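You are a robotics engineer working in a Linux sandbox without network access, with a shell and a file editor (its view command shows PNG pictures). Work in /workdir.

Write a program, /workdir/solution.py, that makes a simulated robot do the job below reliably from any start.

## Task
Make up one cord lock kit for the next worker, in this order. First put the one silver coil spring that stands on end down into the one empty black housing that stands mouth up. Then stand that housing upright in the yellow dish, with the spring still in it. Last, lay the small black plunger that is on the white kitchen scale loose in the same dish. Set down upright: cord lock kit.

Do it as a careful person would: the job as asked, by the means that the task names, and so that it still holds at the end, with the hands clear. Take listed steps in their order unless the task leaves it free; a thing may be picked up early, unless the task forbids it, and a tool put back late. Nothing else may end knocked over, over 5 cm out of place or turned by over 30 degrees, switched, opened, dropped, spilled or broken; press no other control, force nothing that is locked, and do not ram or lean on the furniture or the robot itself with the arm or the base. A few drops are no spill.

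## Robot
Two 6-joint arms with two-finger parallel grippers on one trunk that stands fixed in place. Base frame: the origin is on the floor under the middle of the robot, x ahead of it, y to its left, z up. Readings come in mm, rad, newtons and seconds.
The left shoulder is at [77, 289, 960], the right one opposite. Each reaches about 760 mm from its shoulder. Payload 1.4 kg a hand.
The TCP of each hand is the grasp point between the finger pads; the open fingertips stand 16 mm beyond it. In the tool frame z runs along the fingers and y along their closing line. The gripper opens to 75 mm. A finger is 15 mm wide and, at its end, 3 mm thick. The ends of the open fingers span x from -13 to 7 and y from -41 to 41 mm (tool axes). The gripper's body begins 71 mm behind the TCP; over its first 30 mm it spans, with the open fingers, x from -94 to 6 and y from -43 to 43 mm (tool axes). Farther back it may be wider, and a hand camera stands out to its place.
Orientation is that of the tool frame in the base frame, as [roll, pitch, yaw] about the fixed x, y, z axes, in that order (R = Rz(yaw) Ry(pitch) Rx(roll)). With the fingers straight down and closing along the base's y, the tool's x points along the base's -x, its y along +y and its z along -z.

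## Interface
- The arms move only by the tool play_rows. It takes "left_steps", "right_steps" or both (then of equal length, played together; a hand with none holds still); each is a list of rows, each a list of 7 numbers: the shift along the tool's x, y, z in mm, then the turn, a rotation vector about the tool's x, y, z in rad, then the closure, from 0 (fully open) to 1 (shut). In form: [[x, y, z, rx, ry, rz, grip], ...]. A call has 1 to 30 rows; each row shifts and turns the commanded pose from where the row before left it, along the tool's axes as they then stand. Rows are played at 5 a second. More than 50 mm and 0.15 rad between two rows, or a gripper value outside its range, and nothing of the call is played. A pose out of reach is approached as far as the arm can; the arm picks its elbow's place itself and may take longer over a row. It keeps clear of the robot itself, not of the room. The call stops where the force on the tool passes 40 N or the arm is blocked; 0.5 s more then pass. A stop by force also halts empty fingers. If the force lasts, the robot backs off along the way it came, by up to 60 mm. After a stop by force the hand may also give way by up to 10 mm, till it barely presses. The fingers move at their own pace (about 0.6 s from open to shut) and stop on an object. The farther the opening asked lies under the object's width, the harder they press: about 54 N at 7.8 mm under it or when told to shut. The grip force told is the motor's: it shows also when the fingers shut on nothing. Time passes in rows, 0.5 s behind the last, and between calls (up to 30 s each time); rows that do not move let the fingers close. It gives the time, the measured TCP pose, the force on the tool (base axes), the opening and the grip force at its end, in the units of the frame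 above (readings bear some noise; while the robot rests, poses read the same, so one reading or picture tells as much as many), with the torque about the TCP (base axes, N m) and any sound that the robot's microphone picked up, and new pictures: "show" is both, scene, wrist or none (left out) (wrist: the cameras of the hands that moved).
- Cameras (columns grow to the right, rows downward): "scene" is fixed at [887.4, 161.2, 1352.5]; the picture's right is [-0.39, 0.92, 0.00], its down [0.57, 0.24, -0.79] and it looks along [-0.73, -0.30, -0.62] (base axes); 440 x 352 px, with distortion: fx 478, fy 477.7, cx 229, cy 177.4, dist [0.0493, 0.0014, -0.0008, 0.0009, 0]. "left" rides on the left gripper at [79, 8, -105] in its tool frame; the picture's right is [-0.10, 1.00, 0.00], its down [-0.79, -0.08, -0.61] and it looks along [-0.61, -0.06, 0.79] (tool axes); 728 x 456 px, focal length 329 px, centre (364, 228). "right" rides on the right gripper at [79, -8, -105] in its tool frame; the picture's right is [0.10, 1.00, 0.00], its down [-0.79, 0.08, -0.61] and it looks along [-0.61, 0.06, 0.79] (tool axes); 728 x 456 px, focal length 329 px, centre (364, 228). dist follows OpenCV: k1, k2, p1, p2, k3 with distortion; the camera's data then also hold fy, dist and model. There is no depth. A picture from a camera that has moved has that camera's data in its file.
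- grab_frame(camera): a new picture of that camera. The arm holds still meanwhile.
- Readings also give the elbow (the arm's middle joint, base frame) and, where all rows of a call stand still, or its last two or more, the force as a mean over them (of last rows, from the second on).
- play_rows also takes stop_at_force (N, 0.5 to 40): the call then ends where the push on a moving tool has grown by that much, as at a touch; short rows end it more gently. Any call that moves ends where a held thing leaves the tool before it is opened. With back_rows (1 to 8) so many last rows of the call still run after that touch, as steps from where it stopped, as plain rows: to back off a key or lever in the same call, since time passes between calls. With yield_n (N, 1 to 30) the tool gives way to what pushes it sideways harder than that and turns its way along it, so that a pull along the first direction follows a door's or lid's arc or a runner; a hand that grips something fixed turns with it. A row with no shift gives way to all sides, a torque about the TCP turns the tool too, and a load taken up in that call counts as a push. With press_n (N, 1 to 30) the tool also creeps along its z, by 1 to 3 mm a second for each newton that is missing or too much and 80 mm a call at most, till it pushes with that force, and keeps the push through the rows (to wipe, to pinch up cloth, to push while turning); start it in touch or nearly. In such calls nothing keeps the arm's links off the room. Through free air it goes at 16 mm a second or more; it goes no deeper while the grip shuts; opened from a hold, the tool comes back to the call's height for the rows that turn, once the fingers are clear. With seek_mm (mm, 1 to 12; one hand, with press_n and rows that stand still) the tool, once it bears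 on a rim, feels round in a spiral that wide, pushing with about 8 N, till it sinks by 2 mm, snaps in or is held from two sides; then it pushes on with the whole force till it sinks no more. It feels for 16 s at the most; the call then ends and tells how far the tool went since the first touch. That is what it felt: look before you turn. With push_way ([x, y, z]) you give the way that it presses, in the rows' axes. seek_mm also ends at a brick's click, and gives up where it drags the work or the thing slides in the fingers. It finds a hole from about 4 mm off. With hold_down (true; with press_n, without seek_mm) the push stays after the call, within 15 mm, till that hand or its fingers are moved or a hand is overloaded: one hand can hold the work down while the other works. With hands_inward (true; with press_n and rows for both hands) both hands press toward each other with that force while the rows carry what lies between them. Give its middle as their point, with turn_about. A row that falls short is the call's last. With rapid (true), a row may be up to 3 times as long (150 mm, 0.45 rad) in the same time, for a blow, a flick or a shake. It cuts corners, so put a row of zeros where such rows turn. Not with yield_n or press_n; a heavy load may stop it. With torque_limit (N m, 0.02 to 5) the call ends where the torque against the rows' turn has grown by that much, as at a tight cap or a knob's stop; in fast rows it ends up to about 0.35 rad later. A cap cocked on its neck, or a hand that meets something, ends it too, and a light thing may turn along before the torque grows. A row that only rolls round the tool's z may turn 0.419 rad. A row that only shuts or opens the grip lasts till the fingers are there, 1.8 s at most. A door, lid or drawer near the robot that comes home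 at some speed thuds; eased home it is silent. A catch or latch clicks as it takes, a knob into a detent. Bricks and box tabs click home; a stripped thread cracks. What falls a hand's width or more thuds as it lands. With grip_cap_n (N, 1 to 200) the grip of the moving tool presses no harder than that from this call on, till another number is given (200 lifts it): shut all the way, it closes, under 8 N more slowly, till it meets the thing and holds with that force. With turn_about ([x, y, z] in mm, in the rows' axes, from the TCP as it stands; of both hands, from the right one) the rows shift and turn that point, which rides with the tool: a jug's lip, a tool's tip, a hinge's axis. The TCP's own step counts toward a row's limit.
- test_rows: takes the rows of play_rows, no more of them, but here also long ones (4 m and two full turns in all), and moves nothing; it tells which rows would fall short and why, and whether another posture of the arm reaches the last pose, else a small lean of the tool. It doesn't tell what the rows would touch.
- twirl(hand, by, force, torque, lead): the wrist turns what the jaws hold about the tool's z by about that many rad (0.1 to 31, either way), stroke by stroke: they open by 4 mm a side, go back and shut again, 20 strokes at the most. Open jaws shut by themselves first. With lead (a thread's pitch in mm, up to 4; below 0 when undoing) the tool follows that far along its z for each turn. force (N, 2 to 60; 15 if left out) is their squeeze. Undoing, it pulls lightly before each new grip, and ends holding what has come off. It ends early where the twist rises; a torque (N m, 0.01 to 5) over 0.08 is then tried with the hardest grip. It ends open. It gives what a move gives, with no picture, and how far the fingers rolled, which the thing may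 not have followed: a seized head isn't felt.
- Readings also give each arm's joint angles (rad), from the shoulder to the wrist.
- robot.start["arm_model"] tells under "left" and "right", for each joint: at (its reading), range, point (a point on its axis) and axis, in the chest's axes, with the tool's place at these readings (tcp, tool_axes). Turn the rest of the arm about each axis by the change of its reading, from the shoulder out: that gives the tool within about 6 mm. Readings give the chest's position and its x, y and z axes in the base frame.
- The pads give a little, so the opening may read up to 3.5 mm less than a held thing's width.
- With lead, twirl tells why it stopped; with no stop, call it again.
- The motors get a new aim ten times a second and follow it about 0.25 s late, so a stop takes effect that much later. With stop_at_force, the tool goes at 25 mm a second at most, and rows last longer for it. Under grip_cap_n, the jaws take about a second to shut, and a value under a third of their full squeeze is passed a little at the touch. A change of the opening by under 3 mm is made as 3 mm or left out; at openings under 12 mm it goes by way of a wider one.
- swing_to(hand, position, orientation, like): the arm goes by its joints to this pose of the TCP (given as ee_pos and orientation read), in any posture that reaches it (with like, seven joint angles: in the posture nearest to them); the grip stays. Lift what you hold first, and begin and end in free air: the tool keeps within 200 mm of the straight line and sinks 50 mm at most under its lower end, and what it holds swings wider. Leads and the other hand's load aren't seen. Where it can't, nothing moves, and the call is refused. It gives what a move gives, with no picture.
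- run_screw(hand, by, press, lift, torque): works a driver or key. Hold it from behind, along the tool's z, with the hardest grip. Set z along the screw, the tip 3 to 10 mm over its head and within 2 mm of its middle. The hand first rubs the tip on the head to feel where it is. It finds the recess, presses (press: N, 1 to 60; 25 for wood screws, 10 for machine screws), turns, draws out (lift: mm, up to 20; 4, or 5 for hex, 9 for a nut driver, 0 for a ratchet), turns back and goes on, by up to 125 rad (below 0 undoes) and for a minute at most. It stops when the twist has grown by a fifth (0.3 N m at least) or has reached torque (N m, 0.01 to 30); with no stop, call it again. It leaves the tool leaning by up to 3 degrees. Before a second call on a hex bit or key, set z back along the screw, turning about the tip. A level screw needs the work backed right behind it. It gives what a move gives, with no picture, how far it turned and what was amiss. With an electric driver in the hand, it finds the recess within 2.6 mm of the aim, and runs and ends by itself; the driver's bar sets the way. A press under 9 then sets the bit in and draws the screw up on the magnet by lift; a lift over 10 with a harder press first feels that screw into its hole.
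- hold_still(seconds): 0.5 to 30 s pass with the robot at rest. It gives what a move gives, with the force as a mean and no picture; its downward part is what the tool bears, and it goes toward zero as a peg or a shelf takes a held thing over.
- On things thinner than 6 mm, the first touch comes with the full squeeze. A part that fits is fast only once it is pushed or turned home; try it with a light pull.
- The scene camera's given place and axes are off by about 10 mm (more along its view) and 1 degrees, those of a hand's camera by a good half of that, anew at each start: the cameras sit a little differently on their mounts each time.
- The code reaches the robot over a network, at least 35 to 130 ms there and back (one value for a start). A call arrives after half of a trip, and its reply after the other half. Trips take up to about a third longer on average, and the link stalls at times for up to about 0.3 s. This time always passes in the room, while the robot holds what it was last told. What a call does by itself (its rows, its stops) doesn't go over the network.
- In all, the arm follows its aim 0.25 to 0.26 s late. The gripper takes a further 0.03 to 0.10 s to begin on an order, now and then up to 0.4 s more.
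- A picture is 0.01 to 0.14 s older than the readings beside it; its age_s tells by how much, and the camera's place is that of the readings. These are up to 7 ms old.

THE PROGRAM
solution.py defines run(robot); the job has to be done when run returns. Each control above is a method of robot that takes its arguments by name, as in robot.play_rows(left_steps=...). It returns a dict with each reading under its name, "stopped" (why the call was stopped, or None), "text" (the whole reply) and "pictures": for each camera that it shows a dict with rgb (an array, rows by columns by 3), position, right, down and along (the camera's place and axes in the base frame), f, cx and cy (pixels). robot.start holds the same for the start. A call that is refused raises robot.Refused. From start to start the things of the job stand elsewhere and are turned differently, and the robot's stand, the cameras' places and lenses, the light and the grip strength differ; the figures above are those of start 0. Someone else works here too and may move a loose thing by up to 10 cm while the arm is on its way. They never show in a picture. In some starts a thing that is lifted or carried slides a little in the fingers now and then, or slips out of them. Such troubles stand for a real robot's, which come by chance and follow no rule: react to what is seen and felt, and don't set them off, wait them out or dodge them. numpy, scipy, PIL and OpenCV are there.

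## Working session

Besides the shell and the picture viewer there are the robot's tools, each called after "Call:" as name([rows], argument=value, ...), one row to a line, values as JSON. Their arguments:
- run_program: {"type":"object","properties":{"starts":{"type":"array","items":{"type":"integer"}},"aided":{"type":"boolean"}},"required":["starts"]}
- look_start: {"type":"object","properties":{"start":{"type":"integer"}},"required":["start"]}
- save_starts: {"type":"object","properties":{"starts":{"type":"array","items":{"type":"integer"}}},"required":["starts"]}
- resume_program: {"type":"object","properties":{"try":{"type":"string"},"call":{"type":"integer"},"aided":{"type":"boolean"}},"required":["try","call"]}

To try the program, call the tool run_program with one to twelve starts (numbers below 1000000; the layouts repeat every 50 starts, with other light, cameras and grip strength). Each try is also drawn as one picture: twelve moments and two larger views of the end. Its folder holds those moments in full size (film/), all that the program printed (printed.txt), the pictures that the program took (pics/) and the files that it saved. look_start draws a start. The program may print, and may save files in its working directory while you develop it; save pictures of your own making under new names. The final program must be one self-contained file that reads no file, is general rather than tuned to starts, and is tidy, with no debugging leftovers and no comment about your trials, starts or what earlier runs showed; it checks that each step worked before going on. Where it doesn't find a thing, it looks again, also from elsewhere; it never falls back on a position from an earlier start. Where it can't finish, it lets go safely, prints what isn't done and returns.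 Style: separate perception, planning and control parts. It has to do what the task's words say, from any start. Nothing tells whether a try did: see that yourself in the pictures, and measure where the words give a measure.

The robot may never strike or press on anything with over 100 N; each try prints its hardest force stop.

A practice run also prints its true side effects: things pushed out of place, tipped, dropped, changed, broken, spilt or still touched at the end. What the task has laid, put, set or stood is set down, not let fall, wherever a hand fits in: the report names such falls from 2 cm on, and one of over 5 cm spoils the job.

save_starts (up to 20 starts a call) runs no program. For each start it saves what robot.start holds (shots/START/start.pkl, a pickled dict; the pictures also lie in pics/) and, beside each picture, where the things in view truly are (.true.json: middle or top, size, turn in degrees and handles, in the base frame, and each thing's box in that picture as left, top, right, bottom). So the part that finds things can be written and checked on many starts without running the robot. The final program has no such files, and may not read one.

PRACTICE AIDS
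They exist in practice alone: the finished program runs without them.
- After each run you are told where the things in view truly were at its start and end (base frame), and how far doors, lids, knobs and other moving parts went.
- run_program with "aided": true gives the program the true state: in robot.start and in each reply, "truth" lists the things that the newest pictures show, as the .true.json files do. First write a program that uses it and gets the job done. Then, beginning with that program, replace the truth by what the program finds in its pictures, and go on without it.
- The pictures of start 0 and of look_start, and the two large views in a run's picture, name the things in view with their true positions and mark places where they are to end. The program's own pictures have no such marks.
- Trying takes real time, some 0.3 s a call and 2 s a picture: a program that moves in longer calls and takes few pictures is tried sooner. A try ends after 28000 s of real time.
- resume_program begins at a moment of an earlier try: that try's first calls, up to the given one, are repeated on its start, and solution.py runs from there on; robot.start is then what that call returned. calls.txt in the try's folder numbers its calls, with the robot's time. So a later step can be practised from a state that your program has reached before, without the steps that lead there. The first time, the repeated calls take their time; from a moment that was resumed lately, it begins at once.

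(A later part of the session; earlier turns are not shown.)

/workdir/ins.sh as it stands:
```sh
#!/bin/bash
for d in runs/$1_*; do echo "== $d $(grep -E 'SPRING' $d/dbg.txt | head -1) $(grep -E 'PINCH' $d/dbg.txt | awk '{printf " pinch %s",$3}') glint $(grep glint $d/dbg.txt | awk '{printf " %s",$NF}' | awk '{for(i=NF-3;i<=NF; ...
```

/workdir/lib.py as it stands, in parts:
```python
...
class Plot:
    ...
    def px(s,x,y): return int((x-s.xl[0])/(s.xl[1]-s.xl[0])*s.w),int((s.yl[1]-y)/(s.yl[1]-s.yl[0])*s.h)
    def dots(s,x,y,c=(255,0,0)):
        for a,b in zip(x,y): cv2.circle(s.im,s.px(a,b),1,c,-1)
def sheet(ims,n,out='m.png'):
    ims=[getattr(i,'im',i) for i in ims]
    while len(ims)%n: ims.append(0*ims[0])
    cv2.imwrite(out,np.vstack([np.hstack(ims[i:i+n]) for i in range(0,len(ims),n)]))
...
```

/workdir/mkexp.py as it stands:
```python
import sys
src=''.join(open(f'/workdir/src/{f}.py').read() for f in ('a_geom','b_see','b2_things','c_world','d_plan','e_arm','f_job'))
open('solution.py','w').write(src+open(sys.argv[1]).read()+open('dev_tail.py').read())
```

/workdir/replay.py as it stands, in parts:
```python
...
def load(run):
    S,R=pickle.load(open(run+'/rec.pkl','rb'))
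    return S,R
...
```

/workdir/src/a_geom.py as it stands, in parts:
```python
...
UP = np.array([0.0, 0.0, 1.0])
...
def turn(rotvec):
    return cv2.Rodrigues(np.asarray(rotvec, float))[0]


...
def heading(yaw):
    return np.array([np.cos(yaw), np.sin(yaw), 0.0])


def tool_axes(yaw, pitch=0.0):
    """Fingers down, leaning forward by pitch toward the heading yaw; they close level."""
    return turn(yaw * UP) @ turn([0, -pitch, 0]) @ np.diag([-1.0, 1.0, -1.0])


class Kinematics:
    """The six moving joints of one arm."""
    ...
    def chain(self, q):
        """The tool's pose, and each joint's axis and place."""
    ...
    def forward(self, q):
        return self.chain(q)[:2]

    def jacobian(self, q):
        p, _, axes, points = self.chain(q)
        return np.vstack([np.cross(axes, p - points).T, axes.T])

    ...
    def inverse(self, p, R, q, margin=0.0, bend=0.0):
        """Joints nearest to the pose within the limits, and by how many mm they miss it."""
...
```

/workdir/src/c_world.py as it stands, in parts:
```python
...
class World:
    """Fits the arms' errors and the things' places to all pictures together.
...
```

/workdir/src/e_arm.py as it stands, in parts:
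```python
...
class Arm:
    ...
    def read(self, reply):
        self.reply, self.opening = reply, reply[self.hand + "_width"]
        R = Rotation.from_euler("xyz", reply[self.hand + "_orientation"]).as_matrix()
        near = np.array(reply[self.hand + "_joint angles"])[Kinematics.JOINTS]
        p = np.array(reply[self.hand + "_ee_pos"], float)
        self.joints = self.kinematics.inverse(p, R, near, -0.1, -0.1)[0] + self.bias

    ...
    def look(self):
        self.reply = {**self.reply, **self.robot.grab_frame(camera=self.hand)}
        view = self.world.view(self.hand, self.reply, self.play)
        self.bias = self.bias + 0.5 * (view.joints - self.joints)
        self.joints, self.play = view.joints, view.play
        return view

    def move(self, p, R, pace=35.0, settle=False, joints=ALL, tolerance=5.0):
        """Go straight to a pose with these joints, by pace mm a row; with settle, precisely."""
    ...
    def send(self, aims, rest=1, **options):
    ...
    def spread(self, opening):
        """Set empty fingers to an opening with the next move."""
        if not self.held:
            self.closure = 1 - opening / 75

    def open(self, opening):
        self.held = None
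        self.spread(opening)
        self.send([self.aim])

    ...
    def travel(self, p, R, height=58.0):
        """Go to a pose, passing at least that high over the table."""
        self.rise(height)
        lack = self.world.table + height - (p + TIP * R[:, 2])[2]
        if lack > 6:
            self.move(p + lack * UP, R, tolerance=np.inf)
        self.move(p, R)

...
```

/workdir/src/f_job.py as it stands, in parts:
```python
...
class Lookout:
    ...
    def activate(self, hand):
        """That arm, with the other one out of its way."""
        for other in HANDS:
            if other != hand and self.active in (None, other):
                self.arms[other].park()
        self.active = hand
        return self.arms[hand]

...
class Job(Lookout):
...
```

Call:
run_program(starts=[111,112,113,115,117,118,123,125])

```text
start 111: the program ran to its end; ended at 456 s after 237 calls; force stops 0; side effects: none; picture: runs/036_start111/film.png
truly, at the start (base frame, mm): coil spring middle [344.0, -36.0, 758.0], turned 19.0 degrees; housing pocket top [510.0, 30.0, 752.0], turned 90.0 degrees; cord lock housing with spring middle [510.0, 30.0, 762.0], turned 90.0 degrees; yellow dish top [607.0, 25.0, 757.0], turned -158.0 degrees; cord lock plunger middle [496.0, 170.0, 771.0], turned 90.0 degrees; kitchen scale middle [530.0, 200.0, 759.0], turned 90.0 degrees; yellow parts dish middle [607.0, 25.0, 769.0], turned -158.0 degrees; kitchen scale tare button middle [616.0, 255.0, 769.0], slid to -0.0 (shut 0.0, open 2.0)
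truly, at the end (base frame, mm): housing pocket top [593.0, 18.0, 759.0], turned 152.0 degrees; cord lock housing with spring middle [593.0, 18.0, 769.0], turned 152.0 degrees; yellow dish top [607.0, 25.0, 757.0], turned -158.0 degrees; cord lock plunger middle [597.0, 47.0, 760.0], turned 63.0 degrees; kitchen scale middle [530.0, 200.0, 759.0], turned 90.0 degrees; kitchen scale tare button middle [616.0, 255.0, 769.0], slid to -0.0 (shut 0.0, open 2.0)
truly, parts that move: kitchen scale tare button slides from 0 (shut) to 2 (open) mm: -0 at the start, -0 to -0 on the way, -0 at the end

start 112: the program ran to its end; ended at 845 s after 534 calls; force stops 0; side effects: none; picture: runs/036_start112/film.png
truly, at the start (base frame, mm): coil spring middle [417.0, -170.0, 758.0], turned 151.0 degrees; housing pocket top [412.0, -116.0, 752.0], turned -42.0 degrees; cord lock housing with spring middle [412.0, -116.0, 762.0], turned -42.0 degrees; yellow dish top [549.0, -117.0, 757.0], turned -77.0 degrees; cord lock plunger middle [366.0, 30.0, 771.0], turned 90.0 degrees; kitchen scale middle [400.0, 60.0, 759.0], turned 90.0 degrees; kitchen scale tare button middle [486.0, 115.0, 769.0], slid to -0.0 (shut 0.0, open 2.0); bottle cap middle [600.0, 210.0, 940.0], turned 90.0 degrees; green drinking bottle middle [600.0, 210.0, 849.0], turned 90.0 degrees; yellow parts dish middle [549.0, -117.0, 769.0], turned -77.0 degrees; hand brush middle [700.0, -230.0, 789.0], turned 180.0 degrees
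truly, at the end (base frame, mm): coil spring middle [548.0, -135.0, 768.0], turned 154.0 degrees; housing pocket top [547.0, -134.0, 759.0], turned 22.0 degrees; cord lock housing with spring middle [547.0, -134.0, 769.0], turned 22.0 degrees; yellow dish top [549.0, -117.0, 757.0], turned -77.0 degrees; cord lock plunger middle [538.0, -107.0, 760.0], turned 108.0 degrees; green drinking bottle middle [600.0, 210.0, 849.0], turned 90.0 degrees; kitchen scale tare button middle [486.0, 115.0, 769.0], slid to -0.0 (shut 0.0, open 2.0); kitchen scale middle [400.0, 60.0, 759.0], turned 90.0 degrees; cord lock housing middle [615.0, 527.0, 756.0], turned 79.0 degrees; cord lock plunger middle [630.0, 509.0, 753.0], turned 169.0 degrees; cord lock housing middle [640.0, 490.0, 756.0], turned 119.0 degrees; yellow parts dish middle [549.0, -117.0, 769.0], turned -77.0 degrees; hand brush middle [700.0, -230.0, 789.0], turned 180.0 degrees
truly, parts that move: kitchen scale tare button slides from 0 (shut) to 2 (open) mm: -0 at the start, -0 to -0 on the way, -0 at the end
323 the spring did not go into the housing

start 113: the program ran to its end; ended at 380 s after 200 calls; force stops 0; side effects: none; picture: runs/036_start113/film.png
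truly, at the start (base frame, mm): coil spring middle [339.0, -188.0, 758.0], turned -153.0 degrees; housing pocket top [292.0, -156.0, 752.0], turned -152.0 degrees; cord lock housing with spring middle [292.0, -156.0, 762.0], turned -152.0 degrees; yellow dish top [437.0, -185.0, 757.0], turned 13.0 degrees; cord lock plunger middle [357.0, 70.0, 771.0], turned 90.0 degrees; kitchen scale middle [391.0, 100.0, 759.0], turned 90.0 degrees; kitchen scale tare button middle [477.0, 155.0, 769.0], slid to -0.0 (shut 0.0, open 2.0); yellow parts dish middle [437.0, -185.0, 769.0], turned 13.0 degrees; bottle cap middle [591.0, 250.0, 940.0], turned 90.0 degrees; green drinking bottle middle [591.0, 250.0, 849.0], turned 90.0 degrees; hand brush middle [691.0, -190.0, 789.0], turned -180.0 degrees
truly, at the end (base frame, mm): coil spring middle [439.0, -199.0, 768.0], turned -163.0 degrees; housing pocket top [438.0, -199.0, 759.0], turned -162.0 degrees; cord lock housing with spring middle [438.0, -199.0, 769.0], turned -162.0 degrees; yellow dish top [439.0, -185.0, 757.0], turned 13.0 degrees; cord lock plunger middle [448.0, -174.0, 760.0], turned 130.0 degrees; yellow parts dish middle [439.0, -185.0, 769.0], turned 13.0 degrees; bottle cap middle [591.0, 250.0, 940.0], turned 90.0 degrees; green drinking bottle middle [591.0, 250.0, 849.0], turned 90.0 degrees; kitchen scale middle [391.0, 100.0, 759.0], turned 90.0 degrees; cord lock housing middle [590.0, 440.0, 756.0], turned 119.0 degrees; cord lock housing middle [615.0, 430.0, 756.0], turned 46.0 degrees; cord lock housing middle [611.0, 460.0, 756.0], turned -17.0 degrees; cord lock housing middle [638.0, 414.0, 756.0], turned -10.0 degrees; cord lock plunger middle [633.0, 459.0, 753.0], turned 106.0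 degrees; cord lock housing middle [649.0, 444.0, 756.0], turned 48.0 degrees; cord lock housing middle [657.0, 397.0, 756.0], turned -119.0 degrees
truly, parts that move: kitchen scale tare button slides from 0 (shut) to 2 (open) mm: -0 at the start, -0 to -0 on the way, -0 at the end

start 115: the program ran to its end; ended at 493 s after 253 calls; force stops 0; side effects: none; picture: runs/036_start115/film.png
truly, at the start (base frame, mm): coil spring middle [355.0, 83.0, 758.0], turned -72.0 degrees; housing pocket top [415.0, 101.0, 752.0], turned -150.0 degrees; cord lock housing with spring middle [415.0, 101.0, 762.0], turned -150.0 degrees; yellow dish top [358.0, -168.0, 757.0], turned 96.0 degrees; cord lock plunger middle [520.0, -24.0, 771.0], turned 0.0 degrees; yellow parts dish middle [358.0, -168.0, 769.0], turned 96.0 degrees; hand brush middle [260.0, -358.0, 789.0], turned 90.0 degrees; kitchen scale middle [550.0, -58.0, 759.0], turned 0.0 degrees; kitchen scale tare button middle [605.0, -144.0, 769.0], slid to -0.0 (shut 0.0, open 2.0); white parts dish middle [520.0, -330.0, 769.0], turned 0.0 degrees; green drinking bottle middle [700.0, -258.0, 849.0], turned 0.0 degrees
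truly, at the end (base frame, mm): housing pocket top [343.0, -172.0, 759.0], turned 121.0 degrees; cord lock housing with spring middle [343.0, -172.0, 769.0], turned 121.0 degrees; yellow dish top [358.0, -168.0, 757.0], turned 96.0 degrees; cord lock plunger middle [378.0, -159.0, 760.0], turned -67.0 degrees; hand brush middle [260.0, -358.0, 789.0], turned 90.0 degrees; yellow parts dish middle [358.0, -168.0, 769.0], turned 96.0 degrees; white parts dish middle [520.0, -330.0, 769.0], turned 0.0 degrees; bottle cap middle [700.0, -258.0, 940.0], turned 0.0 degrees
truly, parts that move: kitchen scale tare button slides from 0 (shut) to 2 (open) mm: -0 at the start, -0 to -0 on the way, -0 at the end

start 117: the program ran to its end; ended at 577 s after 296 calls; force stops 0; side effects: none; picture: runs/036_start117/film.png
truly, at the start (base frame, mm): coil spring middle [429.0, -93.0, 758.0], turned -10.0 degrees; housing pocket top [431.0, -64.0, 752.0], turned 102.0 degrees; cord lock housing with spring middle [431.0, -64.0, 762.0], turned 102.0 degrees; yellow dish top [727.0, 67.0, 757.0], turned 101.0 degrees; cord lock plunger middle [458.0, 170.0, 771.0], turned 90.0 degrees; kitchen scale middle [492.0, 200.0, 759.0], turned 90.0 degrees; kitchen scale tare button middle [578.0, 255.0, 769.0], slid to -0.0 (shut 0.0, open 2.0); green drinking bottle middle [692.0, 350.0, 849.0], turned 90.0 degrees; yellow parts dish middle [727.0, 67.0, 769.0], turned 101.0 degrees
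truly, at the end (base frame, mm): housing pocket top [675.0, 72.0, 759.0], turned -19.0 degrees; cord lock housing with spring middle [675.0, 72.0, 769.0], turned -19.0 degrees; yellow dish top [693.0, 79.0, 757.0], turned 102.0 degrees; cord lock plunger middle [700.0, 96.0, 760.0], turned 47.0 degrees; kitchen scale middle [492.0, 200.0, 759.0], turned 90.0 degrees; green drinking bottle middle [692.0, 350.0, 849.0], turned 90.0 degrees
truly, parts that move: kitchen scale tare button slides from 0 (shut) to 2 (open) mm: -0 at the start, -0 to -0 on the way, -0 at the end

start 118: the program ran to its end; ended at 468 s after 236 calls; force stops 0; side effects: none; picture: runs/036_start118/film.png
truly, at the start (base frame, mm): coil spring middle [368.0, -137.0, 758.0], turned 21.0 degrees; housing pocket top [385.0, -39.0, 752.0], turned -98.0 degrees; cord lock housing with spring middle [385.0, -39.0, 762.0], turned -98.0 degrees; yellow dish top [576.0, -37.0, 757.0], turned 8.0 degrees; cord lock plunger middle [366.0, 127.0, 771.0], turned 90.0 degrees; kitchen scale middle [400.0, 157.0, 759.0], turned 90.0 degrees; kitchen scale tare button middle [486.0, 212.0, 769.0], slid to -0.0 (shut 0.0, open 2.0); yellow parts dish middle [576.0, -37.0, 769.0], turned 8.0 degrees; green drinking bottle middle [600.0, 307.0, 849.0], turned 90.0 degrees; hand brush middle [700.0, -133.0, 789.0], turned 180.0 degrees
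truly, at the end (base frame, mm): coil spring middle [575.0, -54.0, 768.0], turned 26.0 degrees; housing pocket top [575.0, -53.0, 759.0], turned -154.0 degrees; cord lock housing with spring middle [575.0, -53.0, 769.0], turned -154.0 degrees; yellow dish top [576.0, -37.0, 757.0], turned 8.0 degrees; cord lock plunger middle [556.0, -33.0, 760.0], turned 117.0 degrees; kitchen scale middle [400.0, 157.0, 759.0], turned 90.0 degrees; kitchen scale tare button middle [486.0, 212.0, 769.0], slid to -0.0 (shut 0.0, open 2.0); green drinking bottle middle [600.0, 307.0, 849.0], turned 90.0 degrees; cord lock housing middle [615.0, 477.0, 756.0], turned 79.0 degrees; cord lock plunger middle [606.0, 505.0, 753.0], turned 119.0 degrees; cord lock plunger middle [608.0, 526.0, 755.0], turned 146.0 degrees; cord lock plunger middle [624.0, 501.0, 759.0], turned -11.0 degrees; cord lock plunger middle [630.0, 459.0, 753.0], turned 169.0 degrees; cord lock plunger middle [624.0, 501.0, 753.0], turned -74.0 degrees; cord lock housing middle [640.0, 440.0, 756.0], turned 119.0 degrees; cord lock plunger middle [639.0, 489.0, 759.0], turned -151.0 degrees
truly, parts that move: kitchen scale tare button slides from 0 (shut) to 2 (open) mm: -0 at the start, -0 to -0 on the way, -0 at the end

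start 123: the program ran to its end; ended at 589 s after 301 calls; force stops 0; side effects: none; picture: runs/036_start123/film.png
truly, at the start (base frame, mm): coil spring middle [364.0, -119.0, 758.0], turned 72.0 degrees; housing pocket top [383.0, 52.0, 752.0], turned 62.0 degrees; cord lock housing with spring middle [383.0, 52.0, 762.0], turned 62.0 degrees; yellow dish top [492.0, 8.0, 757.0], turned -146.0 degrees; cord lock plunger middle [405.0, 170.0, 771.0], turned 90.0 degrees; kitchen scale middle [439.0, 200.0, 759.0], turned 90.0 degrees; kitchen scale tare button middle [525.0, 255.0, 769.0], slid to -0.0 (shut 0.0, open 2.0); yellow parts dish middle [492.0, 8.0, 769.0], turned -146.0 degrees; bottle cap middle [639.0, 350.0, 940.0], turned 90.0 degrees; green drinking bottle middle [639.0, 350.0, 849.0], turned 90.0 degrees; hand brush middle [739.0, -90.0, 789.0], turned 180.0 degrees
truly, at the end (base frame, mm): coil spring middle [478.0, 2.0, 768.0], turned -172.0 degrees; housing pocket top [477.0, 3.0, 759.0], turned 146.0 degrees; cord lock housing with spring middle [477.0, 3.0, 769.0], turned 146.0 degrees; yellow dish top [492.0, 8.0, 757.0], turned -146.0 degrees; cord lock plunger middle [496.0, 24.0, 760.0], turned 63.0 degrees; kitchen scale middle [439.0, 200.0, 759.0], turned 90.0 degrees; kitchen scale tare button middle [525.0, 255.0, 769.0], slid to -0.0 (shut 0.0, open 2.0); green drinking bottle middle [639.0, 350.0, 849.0], turned 90.0 degrees
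truly, parts that move: kitchen scale tare button slides from 0 (shut) to 2 (open) mm: -0 at the start, -0 to -0 on the way, -0 at the end

start 125: the program ran to its end; ended at 654 s after 398 calls; force stops 0; side effects: none; picture: runs/036_start125/film.png
truly, at the start (base frame, mm): coil spring middle [348.0, -3.0, 758.0], turned -17.0 degrees; housing pocket top [404.0, -121.0, 752.0], turned -4.0 degrees; cord lock housing with spring middle [404.0, -121.0, 762.0], turned -4.0 degrees; yellow dish top [520.0, -62.0, 757.0], turned -10.0 degrees; cord lock plunger middle [366.0, 76.0, 771.0], turned 90.0 degrees; kitchen scale middle [400.0, 106.0, 759.0], turned 90.0 degrees; kitchen scale tare button middle [486.0, 161.0, 769.0], slid to -0.0 (shut 0.0, open 2.0); yellow parts dish middle [520.0, -62.0, 769.0], turned -10.0 degrees; bottle cap middle [600.0, 256.0, 940.0], turned 90.0 degrees; green drinking bottle middle [600.0, 256.0, 849.0], turned 90.0 degrees; hand brush middle [700.0, -184.0, 789.0], turned -180.0 degrees
truly, at the end (base frame, mm): coil spring middle [521.0, -78.0, 768.0], turned -54.0 degrees; housing pocket top [522.0, -78.0, 759.0], turned 28.0 degrees; cord lock housing with spring middle [522.0, -78.0, 769.0], turned 28.0 degrees; yellow dish top [520.0, -62.0, 757.0], turned -10.0 degrees; cord lock plunger middle [499.0, -59.0, 760.0], turned 118.0 degrees; kitchen scale tare button middle [486.0, 161.0, 769.0], slid to -0.0 (shut 0.0, open 2.0); kitchen scale middle [400.0, 106.0, 759.0], turned 90.0 degrees; cord lock housing middle [615.0, 577.0, 756.0], turned 79.0 degrees
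truly, parts that move: kitchen scale tare button slides from 0 (shut) to 2 (open) mm: -0 at the start, -0 to -0 on the way, -0 at the end
```

```bash
cd /workdir && ./ins.sh 036
```

```text
== runs/036_start111 [75] SPRING left [ 0.0 -0.4]  pinch 0.00 glint  3.65 2.24 3.72 3.18
[117] aim [-1.3 0.0 5.4] :: -0.9/4.5 0.9/5.3 1.1/5.1 1.9/4.9 2.3/4.5 0.8/2.5 1.2/2.3 -0.5/-0.3 -1.1/-1.4 -1.0/-1.4 0.6/-4.0 0.5/-4.3
== runs/036_start112 [64] SPRING right [ 0.0 -0.2]  pinch 0.00 glint  2.57 2.81 2.16 2.50
[98] aim [-0.4 -0.2 6.5] :: -0.1/6.1 1.1/6.0 1.0/6.0 -0.4/4.5 -0.5/4.2 -0.5/3.2 -1.0/2.4 -0.5/0.5 -0.4/-0.1 -0.1/-0.9 0.7/-1.1 1.0/-2.1 2.1/-2.3
[133] aim [1.0 0.0 7.6] :: 1.2/6.9 0.2/6.7 -0.2/5.8 -0.2/5.4 -0.2/4.5 0.0/3.9 0.9/3.0 -0.1/1.0 0.2/0.6 0.7/0.6 0.4/-0.9 0.8/-1.5 0.9/-1.7 -1.9/-5.4
[168] aim [0.3 0.2 9.0] :: 2.5/7.4 1.2/6.6 1.7/6.5 -1.5/3.9 -0.7/2.9 -0.1/2.5 -0.1/2.5 -0.3/1.4 0.1/1.2 0.2/-0.5 0.8/-0.8 1.4/-2.4 1.6/-2.5 1.7/-3.1
[203] aim [-0.4 -0.3 7.2] :: 1.8/6.5 0.5/6.4 0.8/6.2 0.2/5.1 0.6/5.0 1.2/4.5 1.2/3.7 -2.5/0.0
[226] aim [-0.7 0.2 7.1] :: 1.3/6.7 1.9/6.0 1.4/5.9 1.7/5.2 -1.6/2.6 0.7/0.8 -0.3/0.8 -0.3/0.5 -0.7/-0.7 -0.7/-1.4 -1.4/-3.2 -1.4/-4.3 1.4/-6.5 1.5/-6.6
[265] aim [-0.7 0.4 7.3] :: 1.1/6.7 1.9/6.2 1.8/6.1 2.0/5.6 1.1/4.7 -0.6/1.4 -0.2/1.2 0.1/0.8 1.0/0.2 1.0/0.2 -1.1/-0.6
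[296] aim [-0.4 -0.9 7.1] :: 0.7/6.4 0.7/6.3 0.4/5.3 -0.0/4.5 0.2/4.2 0.1/4.1 -0.1/1.9 -0.1/1.9 0.2/0.1 0.7/-0.1 -0.0/-0.6 -0.0/-0.6 -0.0/-0.7
[373] aim [-0.5 -0.2 7.1] :: 2.2/6.4 1.6/6.5 1.5/6.1 1.5/5.8 1.4/4.9 -1.7/2.1 0.4/1.5 1.0/1.0 -0.2/-0.1 -0.9/-1.3 -1.8/-3.4
[406] aim [-0.7 -0.1 6.6] :: 0.3/6.0 0.4/5.9 1.4/5.7 0.3/4.5 1.2/4.0 1.0/3.5 -1.6/1.5 0.3/0.2 -0.7/-0.0 -1.4/-2.1 -0.1/-2.2 -0.8/-3.6 -0.8/-4.6 -0.2/-4.8
== runs/036_start113 [34] SPRING right [ 0.0 -5.6]  pinch 0.00 glint  2.53 3.60 3.14 1.93
[72] aim [-1.4 -0.1 6.3] :: 1.5/5.6 2.2/5.4 -0.5/1.8 -0.3/1.8 -0.3/1.8 -0.5/1.0 -0.5/1.0 0.2/-0.7 1.4/-1.2 1.6/-2.7 -1.1/-4.8 -1.1/-4.8 -0.5/-6.1
== runs/036_start115 [65] SPRING left [0.0 0.1]  pinch 0.00 glint  1.09 2.54 2.75 2.98
[99] aim [ 0.2 -0.2 6.8] :: 0.5/6.5 0.0/6.5 0.1/6.0 0.3/5.1 0.7/5.0 1.7/4.5 -0.1/1.7 -0.5/0.7 -1.2/-0.7 -0.1/-1.2 0.4/-1.7 1.3/-1.7 1.7/-2.9 -0.8/-6.6
== runs/036_start117 [57] SPRING right [ 0.0 -0.2]  pinch 0.00 glint  2.93 0.71 0.78 2.04
[92] aim [-0.0 0.1 7.7] :: 0.8/6.2 0.7/6.0 0.5/5.4 0.4/5.3 1.1/5.0 -0.8/2.1 0.1/0.9 -0.2/-0.0 0.8/-0.3 1.0/-0.6 -0.6/-2.3 -0.3/-3.1 -0.4/-3.5 0.2/-4.8
== runs/036_start118 [61] SPRING right [ 0.0 -0.5]  pinch 0.00 glint  2.30 1.76 0.95 2.78
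[99] aim [-1.0 -0.1 5.9] :: -0.5/6.0 -0.0/6.0 -0.1/5.0 -0.0/4.6 0.5/4.7 1.5/4.2 2.8/3.8 0.7/0.6 0.8/0.5 0.7/0.5 0.8/-0.1 -1.1/-3.1 -1.3/-4.1 0.9/-4.9 0.8/-5.0 0.9/-5.4 -1.3/-7.5
== runs/036_start123 [94] SPRING right [0.0 0.5]  pinch 0.00 glint  3.86 2.51 3.14 2.31
[130] aim [ 0.6 -0.1 7.3] :: 0.6/7.1 0.6/6.9 -0.0/5.6 -0.1/5.2 -0.1/5.2 -0.8/3.5 -1.6/2.0 -1.9/0.4
[155] aim [-1.0 -0.1 6.2] :: 1.1/5.6 1.2/5.6 1.1/5.5 1.3/5.4 1.2/5.2 -0.7/2.1 -1.0/1.4 0.8/0.9 1.2/0.7 1.1/0.5 -1.5/-1.9 0.1/-3.6 0.9/-3.6 -0.6/-5.0
== runs/036_start125 [66] SPRING right [ 0.0 -0.3]  pinch 0.00 glint  1.47 2.82 1.78 1.31
[100] aim [-0.1 -0.1 7.3] :: 0.4/6.6 0.3/6.3 0.9/5.7 1.4/5.0 -0.7/2.8 -1.1/2.1 -1.2/1.5 0.4/-0.2 0.8/-0.4 0.1/-2.1 0.1/-2.1 0.8/-2.3 -1.3/-4.8 -2.2/-6.6
[135] aim [-0.3 0.1 7.5] :: 1.7/6.9 1.4/6.5 -0.7/4.9 -0.4/3.2 -0.4/3.0 -0.2/2.7 1.2/2.0 1.2/0.6 -0.3/-1.8 -0.1/-2.2 0.2/-2.3 1.1/-2.7 -1.7/-5.6
[172] aim [0.2 0.2 6.8] :: 1.1/5.7 -0.1/5.2 0.3/4.7 0.2/4.7 0.9/4.1 -1.7/1.5 0.6/0.8 0.5/0.8 0.7/0.1 -1.2/-2.2 -1.2/-2.8 -1.2/-2.9 -1.3/-3.1 -0.0/-3.2 -0.1/-3.6
[211] aim [-1.3 -0.5 5.7] :: 0.4/5.3 1.4/4.8 1.3/4.8 1.1/3.7 -1.8/2.2 -0.9/2.0 -1.0/0.9 -0.9/0.0 -0.3/-1.6 0.3/-2.2 0.4/-3.1 1.2/-3.8 1.8/-4.4
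[244] aim [-0.7 0.2 7.3] :: 2.0/6.2 1.4/6.1 1.7/6.0 -0.8/3.7 -1.1/3.0 -1.9/1.7 1.6/1.1 1.8/1.0
[269] aim [-0.1 0.5 7.9] :: 1.4/7.2 1.9/6.5 -0.8/4.2 -0.9/3.9 0.8/3.7 2.1/3.2 -1.1/0.5 1.3/0.0 1.3/-0.1 -1.5/-2.6 0.6/-3.0 1.3/-3.1 -0.5/-3.6 -0.4/-3.8
```

```bash
cd /workdir && cat > t73.py <<'E'
from lib import *
import sys
np.set_printoptions(suppress=True,linewidth=220,precision=1,floatmode='fixed')
S,REC=pickle.load(open(f'runs/{sys.argv[1]}/rec.pkl','rb'));a,b=map(int,sys.argv[2:4]);hand=sys.argv[4]
K=Kinematics(S,hand);W=World(S)
R=Rotation.from_euler('xyz',S[hand+'_orientation']).as_matrix();q=np.array(S[hand+'_joint angles'])[K.JOINTS]
q=K.inverse(np.array(S[hand+'_ee_pos']),R,q,-.1,-.1)[0];p,R=K.forward(q);aim=q;q0=None
for i,(n,kw,r) in enumerate(REC):
    if hand+'_steps' in kw:
        for row in kw[hand+'_steps']:
            p=p+R@row[:3];R=R@turn(row[3:6])
        q=np.array(r[hand+'_joint angles'])[K.JOINTS];aim=K.inverse(p,R,q,-.1,-.1)[0];last=r;row=kw[hand+'_steps'][0]
    elif a<=i<b and hand in r['pictures']:
        P=r['pictures'][hand];Rc=np.c_[P['right'],P['down'],P['along']];Rt=Rc@W.mounts[hand][1].T
        qq=K.inverse(np.array(P['position'])-Rt@W.mounts[hand][0],Rt,q,-.1,-.1)[0]
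        if q0 is None:q0=qq
        print(i,'aim',(aim-q0)[1:4]*1e3,'q',(qq-q0)[1:4]*1e3,'lag',(aim-qq)[1:4]*1e3,last[hand+'_contact_force'],'row',np.array(row[:3]),np.round(np.degrees(row[3:6]),2).tolist())
E
python t73.py 036_start112 166 200 right; python t73.py 036_start125 240 300 right
```

```text
167 aim [ 2.4 -3.4 -0.0] q [0.0 0.0 0.0] lag [ 2.4 -3.4 -0.0] [-0.8, -0.7, 0.0] row [ 0.5 -0.1  2.7] [0.01, 0.1, 0.0]
169 aim [13.5 -3.5 -4.5] q [  2.1   1.7 -12.2] lag [11.4 -5.2  7.7] [0.4, 0.7, 1.3] row [0.8 0.1 4.3] [0.02, 0.37, -0.01]
171 aim [16.5 -3.6 -4.4] q [  1.0   7.2 -14.4] lag [ 15.4 -10.8  10.0] [-1.8, -1.3, 0.7] row [0.5 0.0 1.1] [0.0, 0.17, -0.01]
173 aim [19.3 -3.4 -4.6] q [  1.1   7.4 -16.6] lag [ 18.2 -10.8  12.0] [0.2, 0.3, 1.7] row [0.5 0.0 1.1] [0.01, 0.16, -0.0]
175 aim [22.3 -3.6 -4.5] q [11.6  2.9 -5.2] lag [10.7 -6.5  0.7] [-3.6, -2.2, 1.2] row [0.5 0.1 1.1] [0.01, 0.17, -0.01]
177 aim [24.5 -3.7 -9.2] q [15.5  0.3 -7.4] lag [ 9.1 -4.0 -1.8] [-0.7, -0.6, 0.8] row [-0.8  0.0  1.0] [-0.01, -0.15, 0.01]
179 aim [ 26.6  -3.4 -12.5] q [ 15.8   0.7 -10.4] lag [10.8 -4.0 -2.2] [-1.7, -1.0, 0.8] row [-0.3  0.1  1.0] [0.0, -0.05, -0.0]
181 aim [ 29.0  -3.1 -14.6] q [ 15.9   0.6 -10.2] lag [13.1 -3.7 -4.3] [-1.9, -0.1, 0.8] row [-0.0 -0.0  1.0] [0.0, 0.03, -0.0]
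183 aim [ 31.7  -3.6 -16.3] q [ 17.9   2.1 -13.1] lag [13.8 -5.7 -3.2] [-2.7, -0.9, 1.6] row [-0.1  0.0  1.0] [0.0, 0.03, -0.0]
185 aim [ 34.1  -3.6 -18.5] q [ 18.2   2.1 -14.9] lag [15.8 -5.7 -3.6] [-2.3, -1.4, 2.1] row [-0.1  0.1  1.0] [0.0, 0.01, -0.0]
187 aim [ 36.4  -3.3 -20.2] q [ 23.6   0.4 -16.6] lag [12.8 -3.7 -3.6] [-2.1, -1.3, 1.1] row [ 0.1 -0.0  1.0] [0.01, 0.05, -0.0]
189 aim [ 39.0  -3.6 -21.4] q [ 24.1   0.1 -18.9] lag [14.9 -3.7 -2.5] [-1.2, -2.1, 1.2] row [0.1 0.0 1.0] [-0.0, 0.07, -0.01]
191 aim [ 41.8  -3.3 -21.8] q [ 27.2   1.3 -25.2] lag [14.6 -4.6  3.4] [-2.1, -1.4, 1.4] row [0.5 0.0 1.1] [0.01, 0.15, -0.0]
193 aim [ 44.5  -3.3 -21.7] q [ 27.2   1.4 -26.0] lag [17.3 -4.7  4.3] [-0.1, -0.4, 1.3] row [0.5 0.0 1.0] [0.0, 0.16, -0.01]
195 aim [ 47.4  -3.3 -21.8] q [ 28.6   1.4 -27.5] lag [18.8 -4.7  5.7] [-0.4, -0.5, 1.6] row [0.5 0.0 1.1] [0.01, 0.16, -0.0]
198 aim [-31.7 -31.3  49.6] q [-18.3 -22.0  45.6] lag [-13.4  -9.3   4.0] [-0.2, -0.3, -1.7] row [ 1.4 -0.7 -9.6] [-0.09, 0.0, -0.05]
241 aim [-4.8  0.8 -0.0] q [0.0 0.0 0.0] lag [-4.8  0.8 -0.0] [-0.6, 0.3, 0.1] row [-1.5  0.7  6.1] [-0.03, 0.03, 0.33]
243 aim [  4.3   6.8 -14.3] q [  6.9   5.7 -12.0] lag [-2.5  1.1 -2.3] [0.7, 1.5, -0.4] row [ 0.5 -0.1  2.8] [0.01, 0.1, -0.01]
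245 aim [ 15.3   6.5 -20.8] q [  7.7   7.5 -25.5] lag [ 7.6 -0.9  4.7] [1.9, -0.2, 0.7] row [ 0.2 -0.0  4.2] [0.01, 0.24, -0.0]
247 aim [ 18.0   7.1 -21.1] q [  7.9   7.7 -23.8] lag [10.1 -0.5  2.7] [-1.7, -0.1, 0.7] row [ 0.6 -0.1  1.1] [0.01, 0.17, 0.0]
249 aim [ 21.0   7.1 -21.2] q [  8.2   7.6 -25.0] lag [12.8 -0.5  3.8] [0.0, -0.1, 2.0] row [0.5 0.0 1.1] [0.0, 0.17, 0.0]
251 aim [ 23.9   7.0 -20.9] q [ 16.3   5.9 -18.1] lag [ 7.6  1.1 -2.8] [-3.4, -1.2, -0.2] row [ 0.5 -0.0  1.0] [0.01, 0.17, 0.0]
253 aim [ 26.6   6.5 -24.1] q [ 18.4   5.5 -18.3] lag [ 8.1  0.9 -5.8] [-2.1, -1.3, 1.9] row [-0.5  0.0  1.0] [-0.0, -0.06, 0.0]
255 aim [ 28.9   6.8 -28.3] q [ 20.9   7.3 -19.2] lag [ 8.0 -0.5 -9.2] [-3.7, -1.3, 1.6] row [-0.5  0.0  1.1] [-0.0, -0.09, 0.0]
257 aim [ 30.7   6.8 -33.8] q [ 21.8   5.7 -31.1] lag [ 8.9  1.0 -2.7] [-1.3, -0.7, 1.3] row [-1.0  0.1  0.9] [-0.01, -0.21, 0.0]
259 aim [ 33.8   6.7 -33.9] q [ 22.3   5.4 -31.9] lag [11.5  1.3 -2.0] [-0.5, 0.1, 1.6] row [ 0.5 -0.1  1.1] [0.0, 0.17, 0.0]
262 aim [-32.1 -21.2  36.1] q [-21.7 -12.1  27.0] lag [-10.4  -9.1   9.1] [-0.3, 0.5, -1.1] row [ 1.5  0.3 -9.8] [0.05, 0.17, -0.05]
264 aim [-4.4 -0.4  0.4] q [ 0.0 -8.6  7.3] lag [-4.4  8.1 -6.9] [-1.0, -0.6, -0.2] row [ 2.9 -0.2  8.4] [0.0, 0.58, 0.03]
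266 aim [  4.9   6.7 -14.7] q [  5.7   6.8 -11.3] lag [-0.8 -0.1 -3.4] [-1.7, -1.0, -1.0] row [ 0.1 -0.0  2.3] [-0.04, 0.07, 0.03]
268 aim [  4.7   6.9 -14.8] q [  5.8   4.7 -12.1] lag [-1.0  2.3 -2.7] [-1.2, -0.1, -0.4] row [ 0.0 -0.9  0.0] [0.0, -0.0, -1.09]
270 aim [ 15.6   7.1 -20.3] q [  6.8   4.9 -18.9] lag [ 8.9  2.2 -1.4] [1.0, 0.0, 0.8] row [ 0.6 -0.0  4.2] [0.01, 0.32, 0.0]
272 aim [ 18.7   7.1 -20.3] q [  6.9   7.3 -24.1] lag [11.8 -0.2  3.8] [0.9, 0.5, 0.7] row [ 0.5 -0.0  1.1] [0.01, 0.17, 0.01]
274 aim [ 21.7   7.1 -20.4] q [ 15.9   4.2 -15.3] lag [ 5.8  2.9 -5.1] [-2.5, -0.4, 0.6] row [ 0.5 -0.0  1.1] [0.0, 0.17, -0.0]
276 aim [ 24.0   7.2 -23.8] q [ 16.6   4.4 -15.9] lag [ 7.4  2.8 -7.9] [-3.1, -1.4, 0.9] row [-0.4 -0.0  1.0] [-0.0, -0.06, -0.0]
278 aim [ 26.7   6.6 -27.0] q [ 17.6   2.4 -20.4] lag [ 9.0  4.2 -6.6] [-2.2, -0.5, 1.4] row [-0.5 -0.0  1.0] [-0.0, -0.06, -0.0]
280 aim [ 29.2   7.0 -27.3] q [ 17.8   3.4 -26.8] lag [11.4  3.6 -0.5] [-0.1, -0.6, 1.6] row [ 0.5 -0.0  1.0] [0.0, 0.15, -0.0]
282 aim [ 32.5   6.7 -27.0] q [ 24.4   6.5 -23.4] lag [ 8.1  0.2 -3.6] [-3.0, -1.9, 1.1] row [ 0.5 -0.1  1.1] [0.01, 0.18, -0.0]
284 aim [ 34.5   7.1 -31.3] q [ 24.4   6.5 -32.5] lag [10.1  0.6  1.3] [-0.7, -0.1, 1.2] row [-0.5  0.1  1.0] [-0.01, -0.1, -0.0]
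286 aim [ 37.6   7.0 -31.3] q [ 24.4   6.8 -33.1] lag [13.1  0.2  1.8] [-1.0, 0.6, 1.1] row [ 0.5 -0.1  1.1] [0.01, 0.17, -0.0]
288 aim [ 40.3   7.1 -31.3] q [ 32.7   6.1 -27.2] lag [ 7.6  0.9 -4.1] [-2.7, -1.2, 2.2] row [0.5 0.0 1.0] [0.0, 0.16, -0.0]
290 aim [ 42.6   6.9 -36.0] q [ 32.8   6.0 -34.9] lag [ 9.8  0.9 -1.1] [-0.8, -0.8, 1.4] row [-0.8  0.0  1.0] [-0.0, -0.15, -0.0]
292 aim [ 45.2   6.9 -36.8] q [ 32.7   6.3 -38.2] lag [12.6  0.6  1.5] [-0.5, 0.2, 1.7] row [0.3 0.0 1.0] [0.0, 0.11, -0.0]
294 aim [ 48.3   6.8 -36.8] q [ 34.6   6.2 -32.7] lag [13.7  0.5 -4.1] [-4.3, -1.7, 1.1] row [0.5 0.0 1.1] [0.01, 0.17, -0.0]
296 aim [ 50.6   7.0 -39.6] q [ 35.2   6.1 -33.1] lag [15.4  0.9 -6.6] [-3.8, -1.7, 2.1] row [-0.2  0.0  1.0] [-0.0, -0.02, -0.0]
298 aim [ 50.6   7.0 -39.6] q [ 35.5   6.2 -37.5] lag [15.2  0.8 -2.2] [-2.8, -0.4, 1.1] row [ 0.0  0.0 -0.0] [-0.0, 0.0, -0.0]
```

```bash
cd /workdir && cat > e15.py <<'E'
def run(robot):
    job=Job(robot);job.activate('right');arm=job.arms['right'];K=arm.kinematics
    out=[]
    R=tool_axes(np.radians(30));p=np.r_[K.shoulder[:2]+400*heading(np.radians(30))[:2],900.]
    arm.spread(20);arm.travel(p+10*UP,R);arm.move(p,R,4,settle=True)
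    def rec(tag):
        v=arm.look(); r=arm.reply; J=K.jacobian(v.joints)
        out.append((tag,K.inverse(*arm.command,v.joints)[0],v.joints.copy(),J[:3].T@r['right_contact_force']*1e-3+J[3:].T@r['right_ft_torque']))
    def step(row,tag):
        row=np.array(row,float);row[3:]=np.radians(row[3:])
        p,R=arm.command;arm.command=p+R@row[:3],R@turn(row[3:])
        arm.read(robot.play_rows(right_steps=[[*map(float,row),arm.closure]]+[[0.]*6+[arm.closure]]*3));rec(tag)
    rec('s')
    for s in (1,-1):
        for k in range(28): step([0,0,0,0,0.1*s,0],'p')
    for s in (1,-1):
        for k in range(30): step([0,0,0.4*s,0,0,0],'z')
    pickle.dump(out,open('ex.pkl','wb'))
E
python mkexp.py e15.py; cat > t74.py <<'E'
from lib import *
out=pickle.load(open(sys.argv[1]+'/ex.pkl','rb'))
A=np.array([o[1] for o in out]);Q=np.array([o[2] for o in out]);T=np.array([o[3] for o in out]);n=len(out)
A=(A-Q[0])*1e3;Q=(Q-Q[0])*1e3;ims=[]
for name,a,q in [('sh',A[:,1],Q[:,1]),('el',A[:,2],Q[:,2]),('wr',A[:,3],Q[:,3]),('pitch',A[:,1:4].sum(1),Q[:,1:4].sum(1)),('tau el, wr',T[:,2]*10,T[:,3]*10)]:
    P=Plot((0,n),(min(a.min(),q.min())-2,max(a.max(),q.max())+2),name,w=1200,h=220,gx=10,gy=10)
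    for y,c in((a,(0,0,255)),(q,(255,0,0))): cv2.polylines(P.im,[np.array([P.px(i,v) for i,v in enumerate(y)])],False,c);P.dots(range(n),y,c)
    ims.append(P)
sheet(ims,1)
E
```

```text
(no output)
```

Call:
run_program(starts=[112])

```text
start 112: the program ran to its end; ended at 182 s after 236 calls; force stops 0; side effects: none; picture: runs/037_start112/film.png
truly, at the start (base frame, mm): coil spring middle [417.0, -170.0, 758.0], turned 151.0 degrees; housing pocket top [412.0, -116.0, 752.0], turned -42.0 degrees; cord lock housing with spring middle [412.0, -116.0, 762.0], turned -42.0 degrees; yellow dish top [549.0, -117.0, 757.0], turned -77.0 degrees; cord lock plunger middle [366.0, 30.0, 771.0], turned 90.0 degrees; kitchen scale middle [400.0, 60.0, 759.0], turned 90.0 degrees; kitchen scale tare button middle [486.0, 115.0, 769.0], slid to -0.0 (shut 0.0, open 2.0); bottle cap middle [600.0, 210.0, 940.0], turned 90.0 degrees; green drinking bottle middle [600.0, 210.0, 849.0], turned 90.0 degrees; yellow parts dish middle [549.0, -117.0, 769.0], turned -77.0 degrees; hand brush middle [700.0, -230.0, 789.0], turned 180.0 degrees
truly, at the end (base frame, mm): coil spring middle [417.0, -170.0, 758.0], turned 151.0 degrees; housing pocket top [412.0, -116.0, 752.0], turned -42.0 degrees; cord lock housing with spring middle [412.0, -116.0, 762.0], turned -42.0 degrees; yellow dish top [549.0, -117.0, 757.0], turned -77.0 degrees; cord lock plunger middle [366.0, 30.0, 771.0], turned 90.0 degrees; yellow parts dish middle [549.0, -117.0, 769.0], turned -77.0 degrees; kitchen scale middle [400.0, 60.0, 759.0], turned 90.0 degrees; kitchen scale tare button middle [486.0, 115.0, 769.0], slid to -0.0 (shut 0.0, open 2.0); hand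 brush middle [700.0, -230.0, 789.0], turned 180.0 degrees; green drinking bottle middle [600.0, 210.0, 849.0], turned 90.0 degrees; cord lock housing middle [615.0, 527.0, 756.0], turned 79.0 degrees; cord lock plunger middle [606.0, 555.0, 753.0], turned 119.0 degrees; cord lock plunger middle [630.0, 509.0, 753.0], turned 169.0 degrees; cord lock housing middle [640.0, 490.0, 756.0], turned 119.0 degrees; cord lock plunger middle [608.0, 576.0, 755.0], turned 146.0 degrees; cord lock plunger middle [624.0, 551.0, 759.0], turned -11.0 degrees
truly, parts that move: kitchen scale tare button slides from 0 (shut) to 2 (open) mm: -0 at the start, -0 to -0 on the way, -0 at the end
```

```bash
cd /workdir && python t74.py runs/037_start112
```

```text
(no output)
```

View /workdir/m.png

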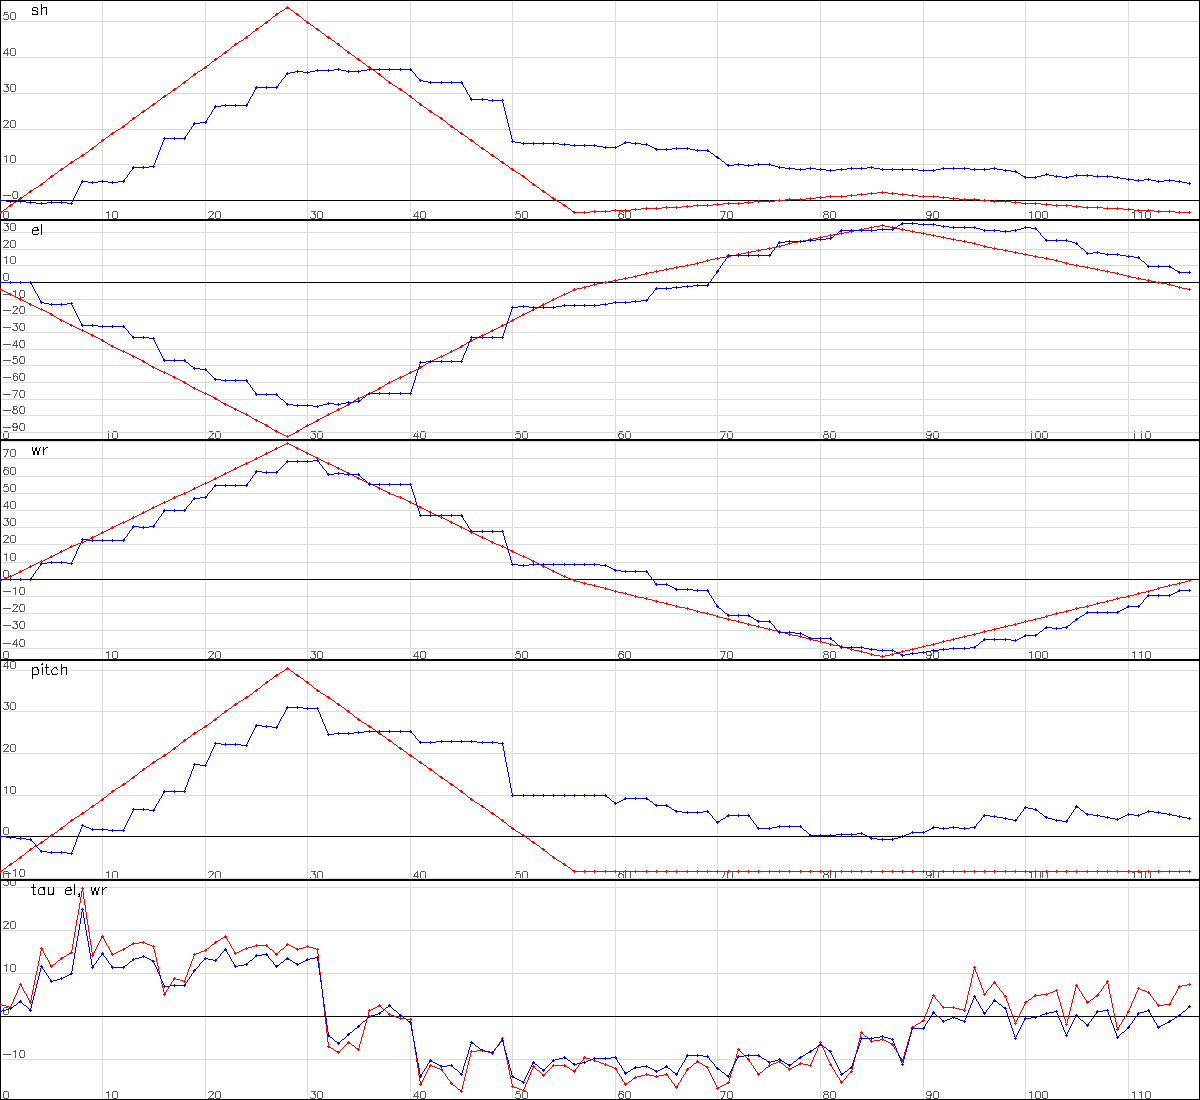

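```bash
cd /workdir && cat > e16.py <<'E'
def run(robot):
    job=Job(robot);job.activate('right');arm=job.arms['right'];K=arm.kinematics
    out=[];rng=np.random.default_rng(1)
    R=tool_axes(np.radians(30));p=np.r_[K.shoulder[:2]+400*heading(np.radians(30))[:2],860.]
    arm.spread(20);arm.travel(p+10*UP,R);arm.move(p,R,4,settle=True)
    F=turn(np.radians(30)*UP)
    for style,(n,dith) in enumerate([(4,None),(1,None),(4,[0,0,0,0,.004,.004]),(4,[0,0,0,0,0,.009]),(4,[.002,0,0,0,0,0]),(4,[0,0,0,0,0,.02])]):
        arm.move(p,R,8);arm.move(p,R,4,settle=True)
        _,_,axes,points=K.chain(arm.joints);turns=np.linalg.pinv(np.cross(axes,p-points).T*arm.PAIR)
        for rep in range(9):
            d=turns@(-rng.uniform(4,6)*UP)
            aims=np.linspace(arm.aim,arm.aim+d,n+1)[1:]
            if dith is not None:
                aims=np.vstack([aims]+[aims[-1]]*7);aims[:-1]+=np.outer((-1.)**np.arange(len(aims)-1),dith)
            arm.send(aims,rest=4);v=arm.look()
            if rep: out.append((style,arm.aim-v.joints,(K.forward(v.joints)[0]-K.forward(arm.aim)[0])@F))
    pickle.dump(out,open('ex.pkl','wb'))
E
python mkexp.py e16.py; cat > t75.py <<'E'
from lib import *
np.set_printoptions(suppress=True,linewidth=220,precision=2,floatmode='fixed')
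for f in sorted(glob.glob(f'runs/{sys.argv[1]}_*/ex.pkl')):
    out=pickle.load(open(f,'rb'));print(f)
    for s in sorted({o[0] for o in out}):
        L=np.array([o[1] for o in out if o[0]==s])*1e3;X=np.array([o[2] for o in out if o[0]==s])
        print(s,'lag',L.mean(0)[1:4],'sd',L.std(0),'xyz sd',X.std(0))
E
```

```text
(no output)
```

Call:
run_program(starts=[112,125])

```text
start 112: the program ran to its end; ended at 230 s after 123 calls; force stops 0; side effects: none; picture: runs/038_start112/film.png
truly, at the start (base frame, mm): coil spring middle [417.0, -170.0, 758.0], turned 151.0 degrees; housing pocket top [412.0, -116.0, 752.0], turned -42.0 degrees; cord lock housing with spring middle [412.0, -116.0, 762.0], turned -42.0 degrees; yellow dish top [549.0, -117.0, 757.0], turned -77.0 degrees; cord lock plunger middle [366.0, 30.0, 771.0], turned 90.0 degrees; kitchen scale middle [400.0, 60.0, 759.0], turned 90.0 degrees; kitchen scale tare button middle [486.0, 115.0, 769.0], slid to -0.0 (shut 0.0, open 2.0); bottle cap middle [600.0, 210.0, 940.0], turned 90.0 degrees; green drinking bottle middle [600.0, 210.0, 849.0], turned 90.0 degrees; yellow parts dish middle [549.0, -117.0, 769.0], turned -77.0 degrees; hand brush middle [700.0, -230.0, 789.0], turned 180.0 degrees
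truly, at the end (base frame, mm): coil spring middle [417.0, -170.0, 758.0], turned 151.0 degrees; housing pocket top [412.0, -116.0, 752.0], turned -42.0 degrees; cord lock housing with spring middle [412.0, -116.0, 762.0], turned -42.0 degrees; yellow dish top [549.0, -117.0, 757.0], turned -77.0 degrees; cord lock plunger middle [366.0, 30.0, 771.0], turned 90.0 degrees; yellow parts dish middle [549.0, -117.0, 769.0], turned -77.0 degrees; kitchen scale middle [400.0, 60.0, 759.0], turned 90.0 degrees; kitchen scale tare button middle [486.0, 115.0, 769.0], slid to -0.0 (shut 0.0, open 2.0); hand brush middle [700.0, -230.0, 789.0], turned 180.0 degrees; green drinking bottle middle [600.0, 210.0, 849.0], turned 90.0 degrees; cord lock housing middle [615.0, 527.0, 756.0], turned 79.0 degrees; cord lock plunger middle [630.0, 509.0, 753.0], turned 169.0 degrees; cord lock housing middle [640.0, 490.0, 756.0], turned 119.0 degrees
truly, parts that move: kitchen scale tare button slides from 0 (shut) to 2 (open) mm: -0 at the start, -0 to -0 on the way, -0 at the end

start 125: the program ran to its end; ended at 233 s after 123 calls; force stops 0; side effects: none; picture: runs/038_start125/film.png
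truly, at the start (base frame, mm): coil spring middle [348.0, -3.0, 758.0], turned -17.0 degrees; housing pocket top [404.0, -121.0, 752.0], turned -4.0 degrees; cord lock housing with spring middle [404.0, -121.0, 762.0], turned -4.0 degrees; yellow dish top [520.0, -62.0, 757.0], turned -10.0 degrees; cord lock plunger middle [366.0, 76.0, 771.0], turned 90.0 degrees; kitchen scale middle [400.0, 106.0, 759.0], turned 90.0 degrees; kitchen scale tare button middle [486.0, 161.0, 769.0], slid to -0.0 (shut 0.0, open 2.0); yellow parts dish middle [520.0, -62.0, 769.0], turned -10.0 degrees; bottle cap middle [600.0, 256.0, 940.0], turned 90.0 degrees; green drinking bottle middle [600.0, 256.0, 849.0], turned 90.0 degrees; hand brush middle [700.0, -184.0, 789.0], turned -180.0 degrees
truly, at the end (base frame, mm): coil spring middle [348.0, -3.0, 758.0], turned -17.0 degrees; housing pocket top [404.0, -121.0, 752.0], turned -4.0 degrees; cord lock housing with spring middle [404.0, -121.0, 762.0], turned -4.0 degrees; yellow dish top [520.0, -62.0, 757.0], turned -10.0 degrees; cord lock plunger middle [366.0, 76.0, 771.0], turned 90.0 degrees; yellow parts dish middle [520.0, -62.0, 769.0], turned -10.0 degrees; kitchen scale middle [400.0, 106.0, 759.0], turned 90.0 degrees; hand brush middle [700.0, -184.0, 789.0], turned -180.0 degrees; kitchen scale tare button middle [486.0, 161.0, 769.0], slid to -0.0 (shut 0.0, open 2.0); cord lock housing middle [615.0, 577.0, 756.0], turned 79.0 degrees
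truly, parts that move: kitchen scale tare button slides from 0 (shut) to 2 (open) mm: -0 at the start, -0 to -0 on the way, -0 at the end
```

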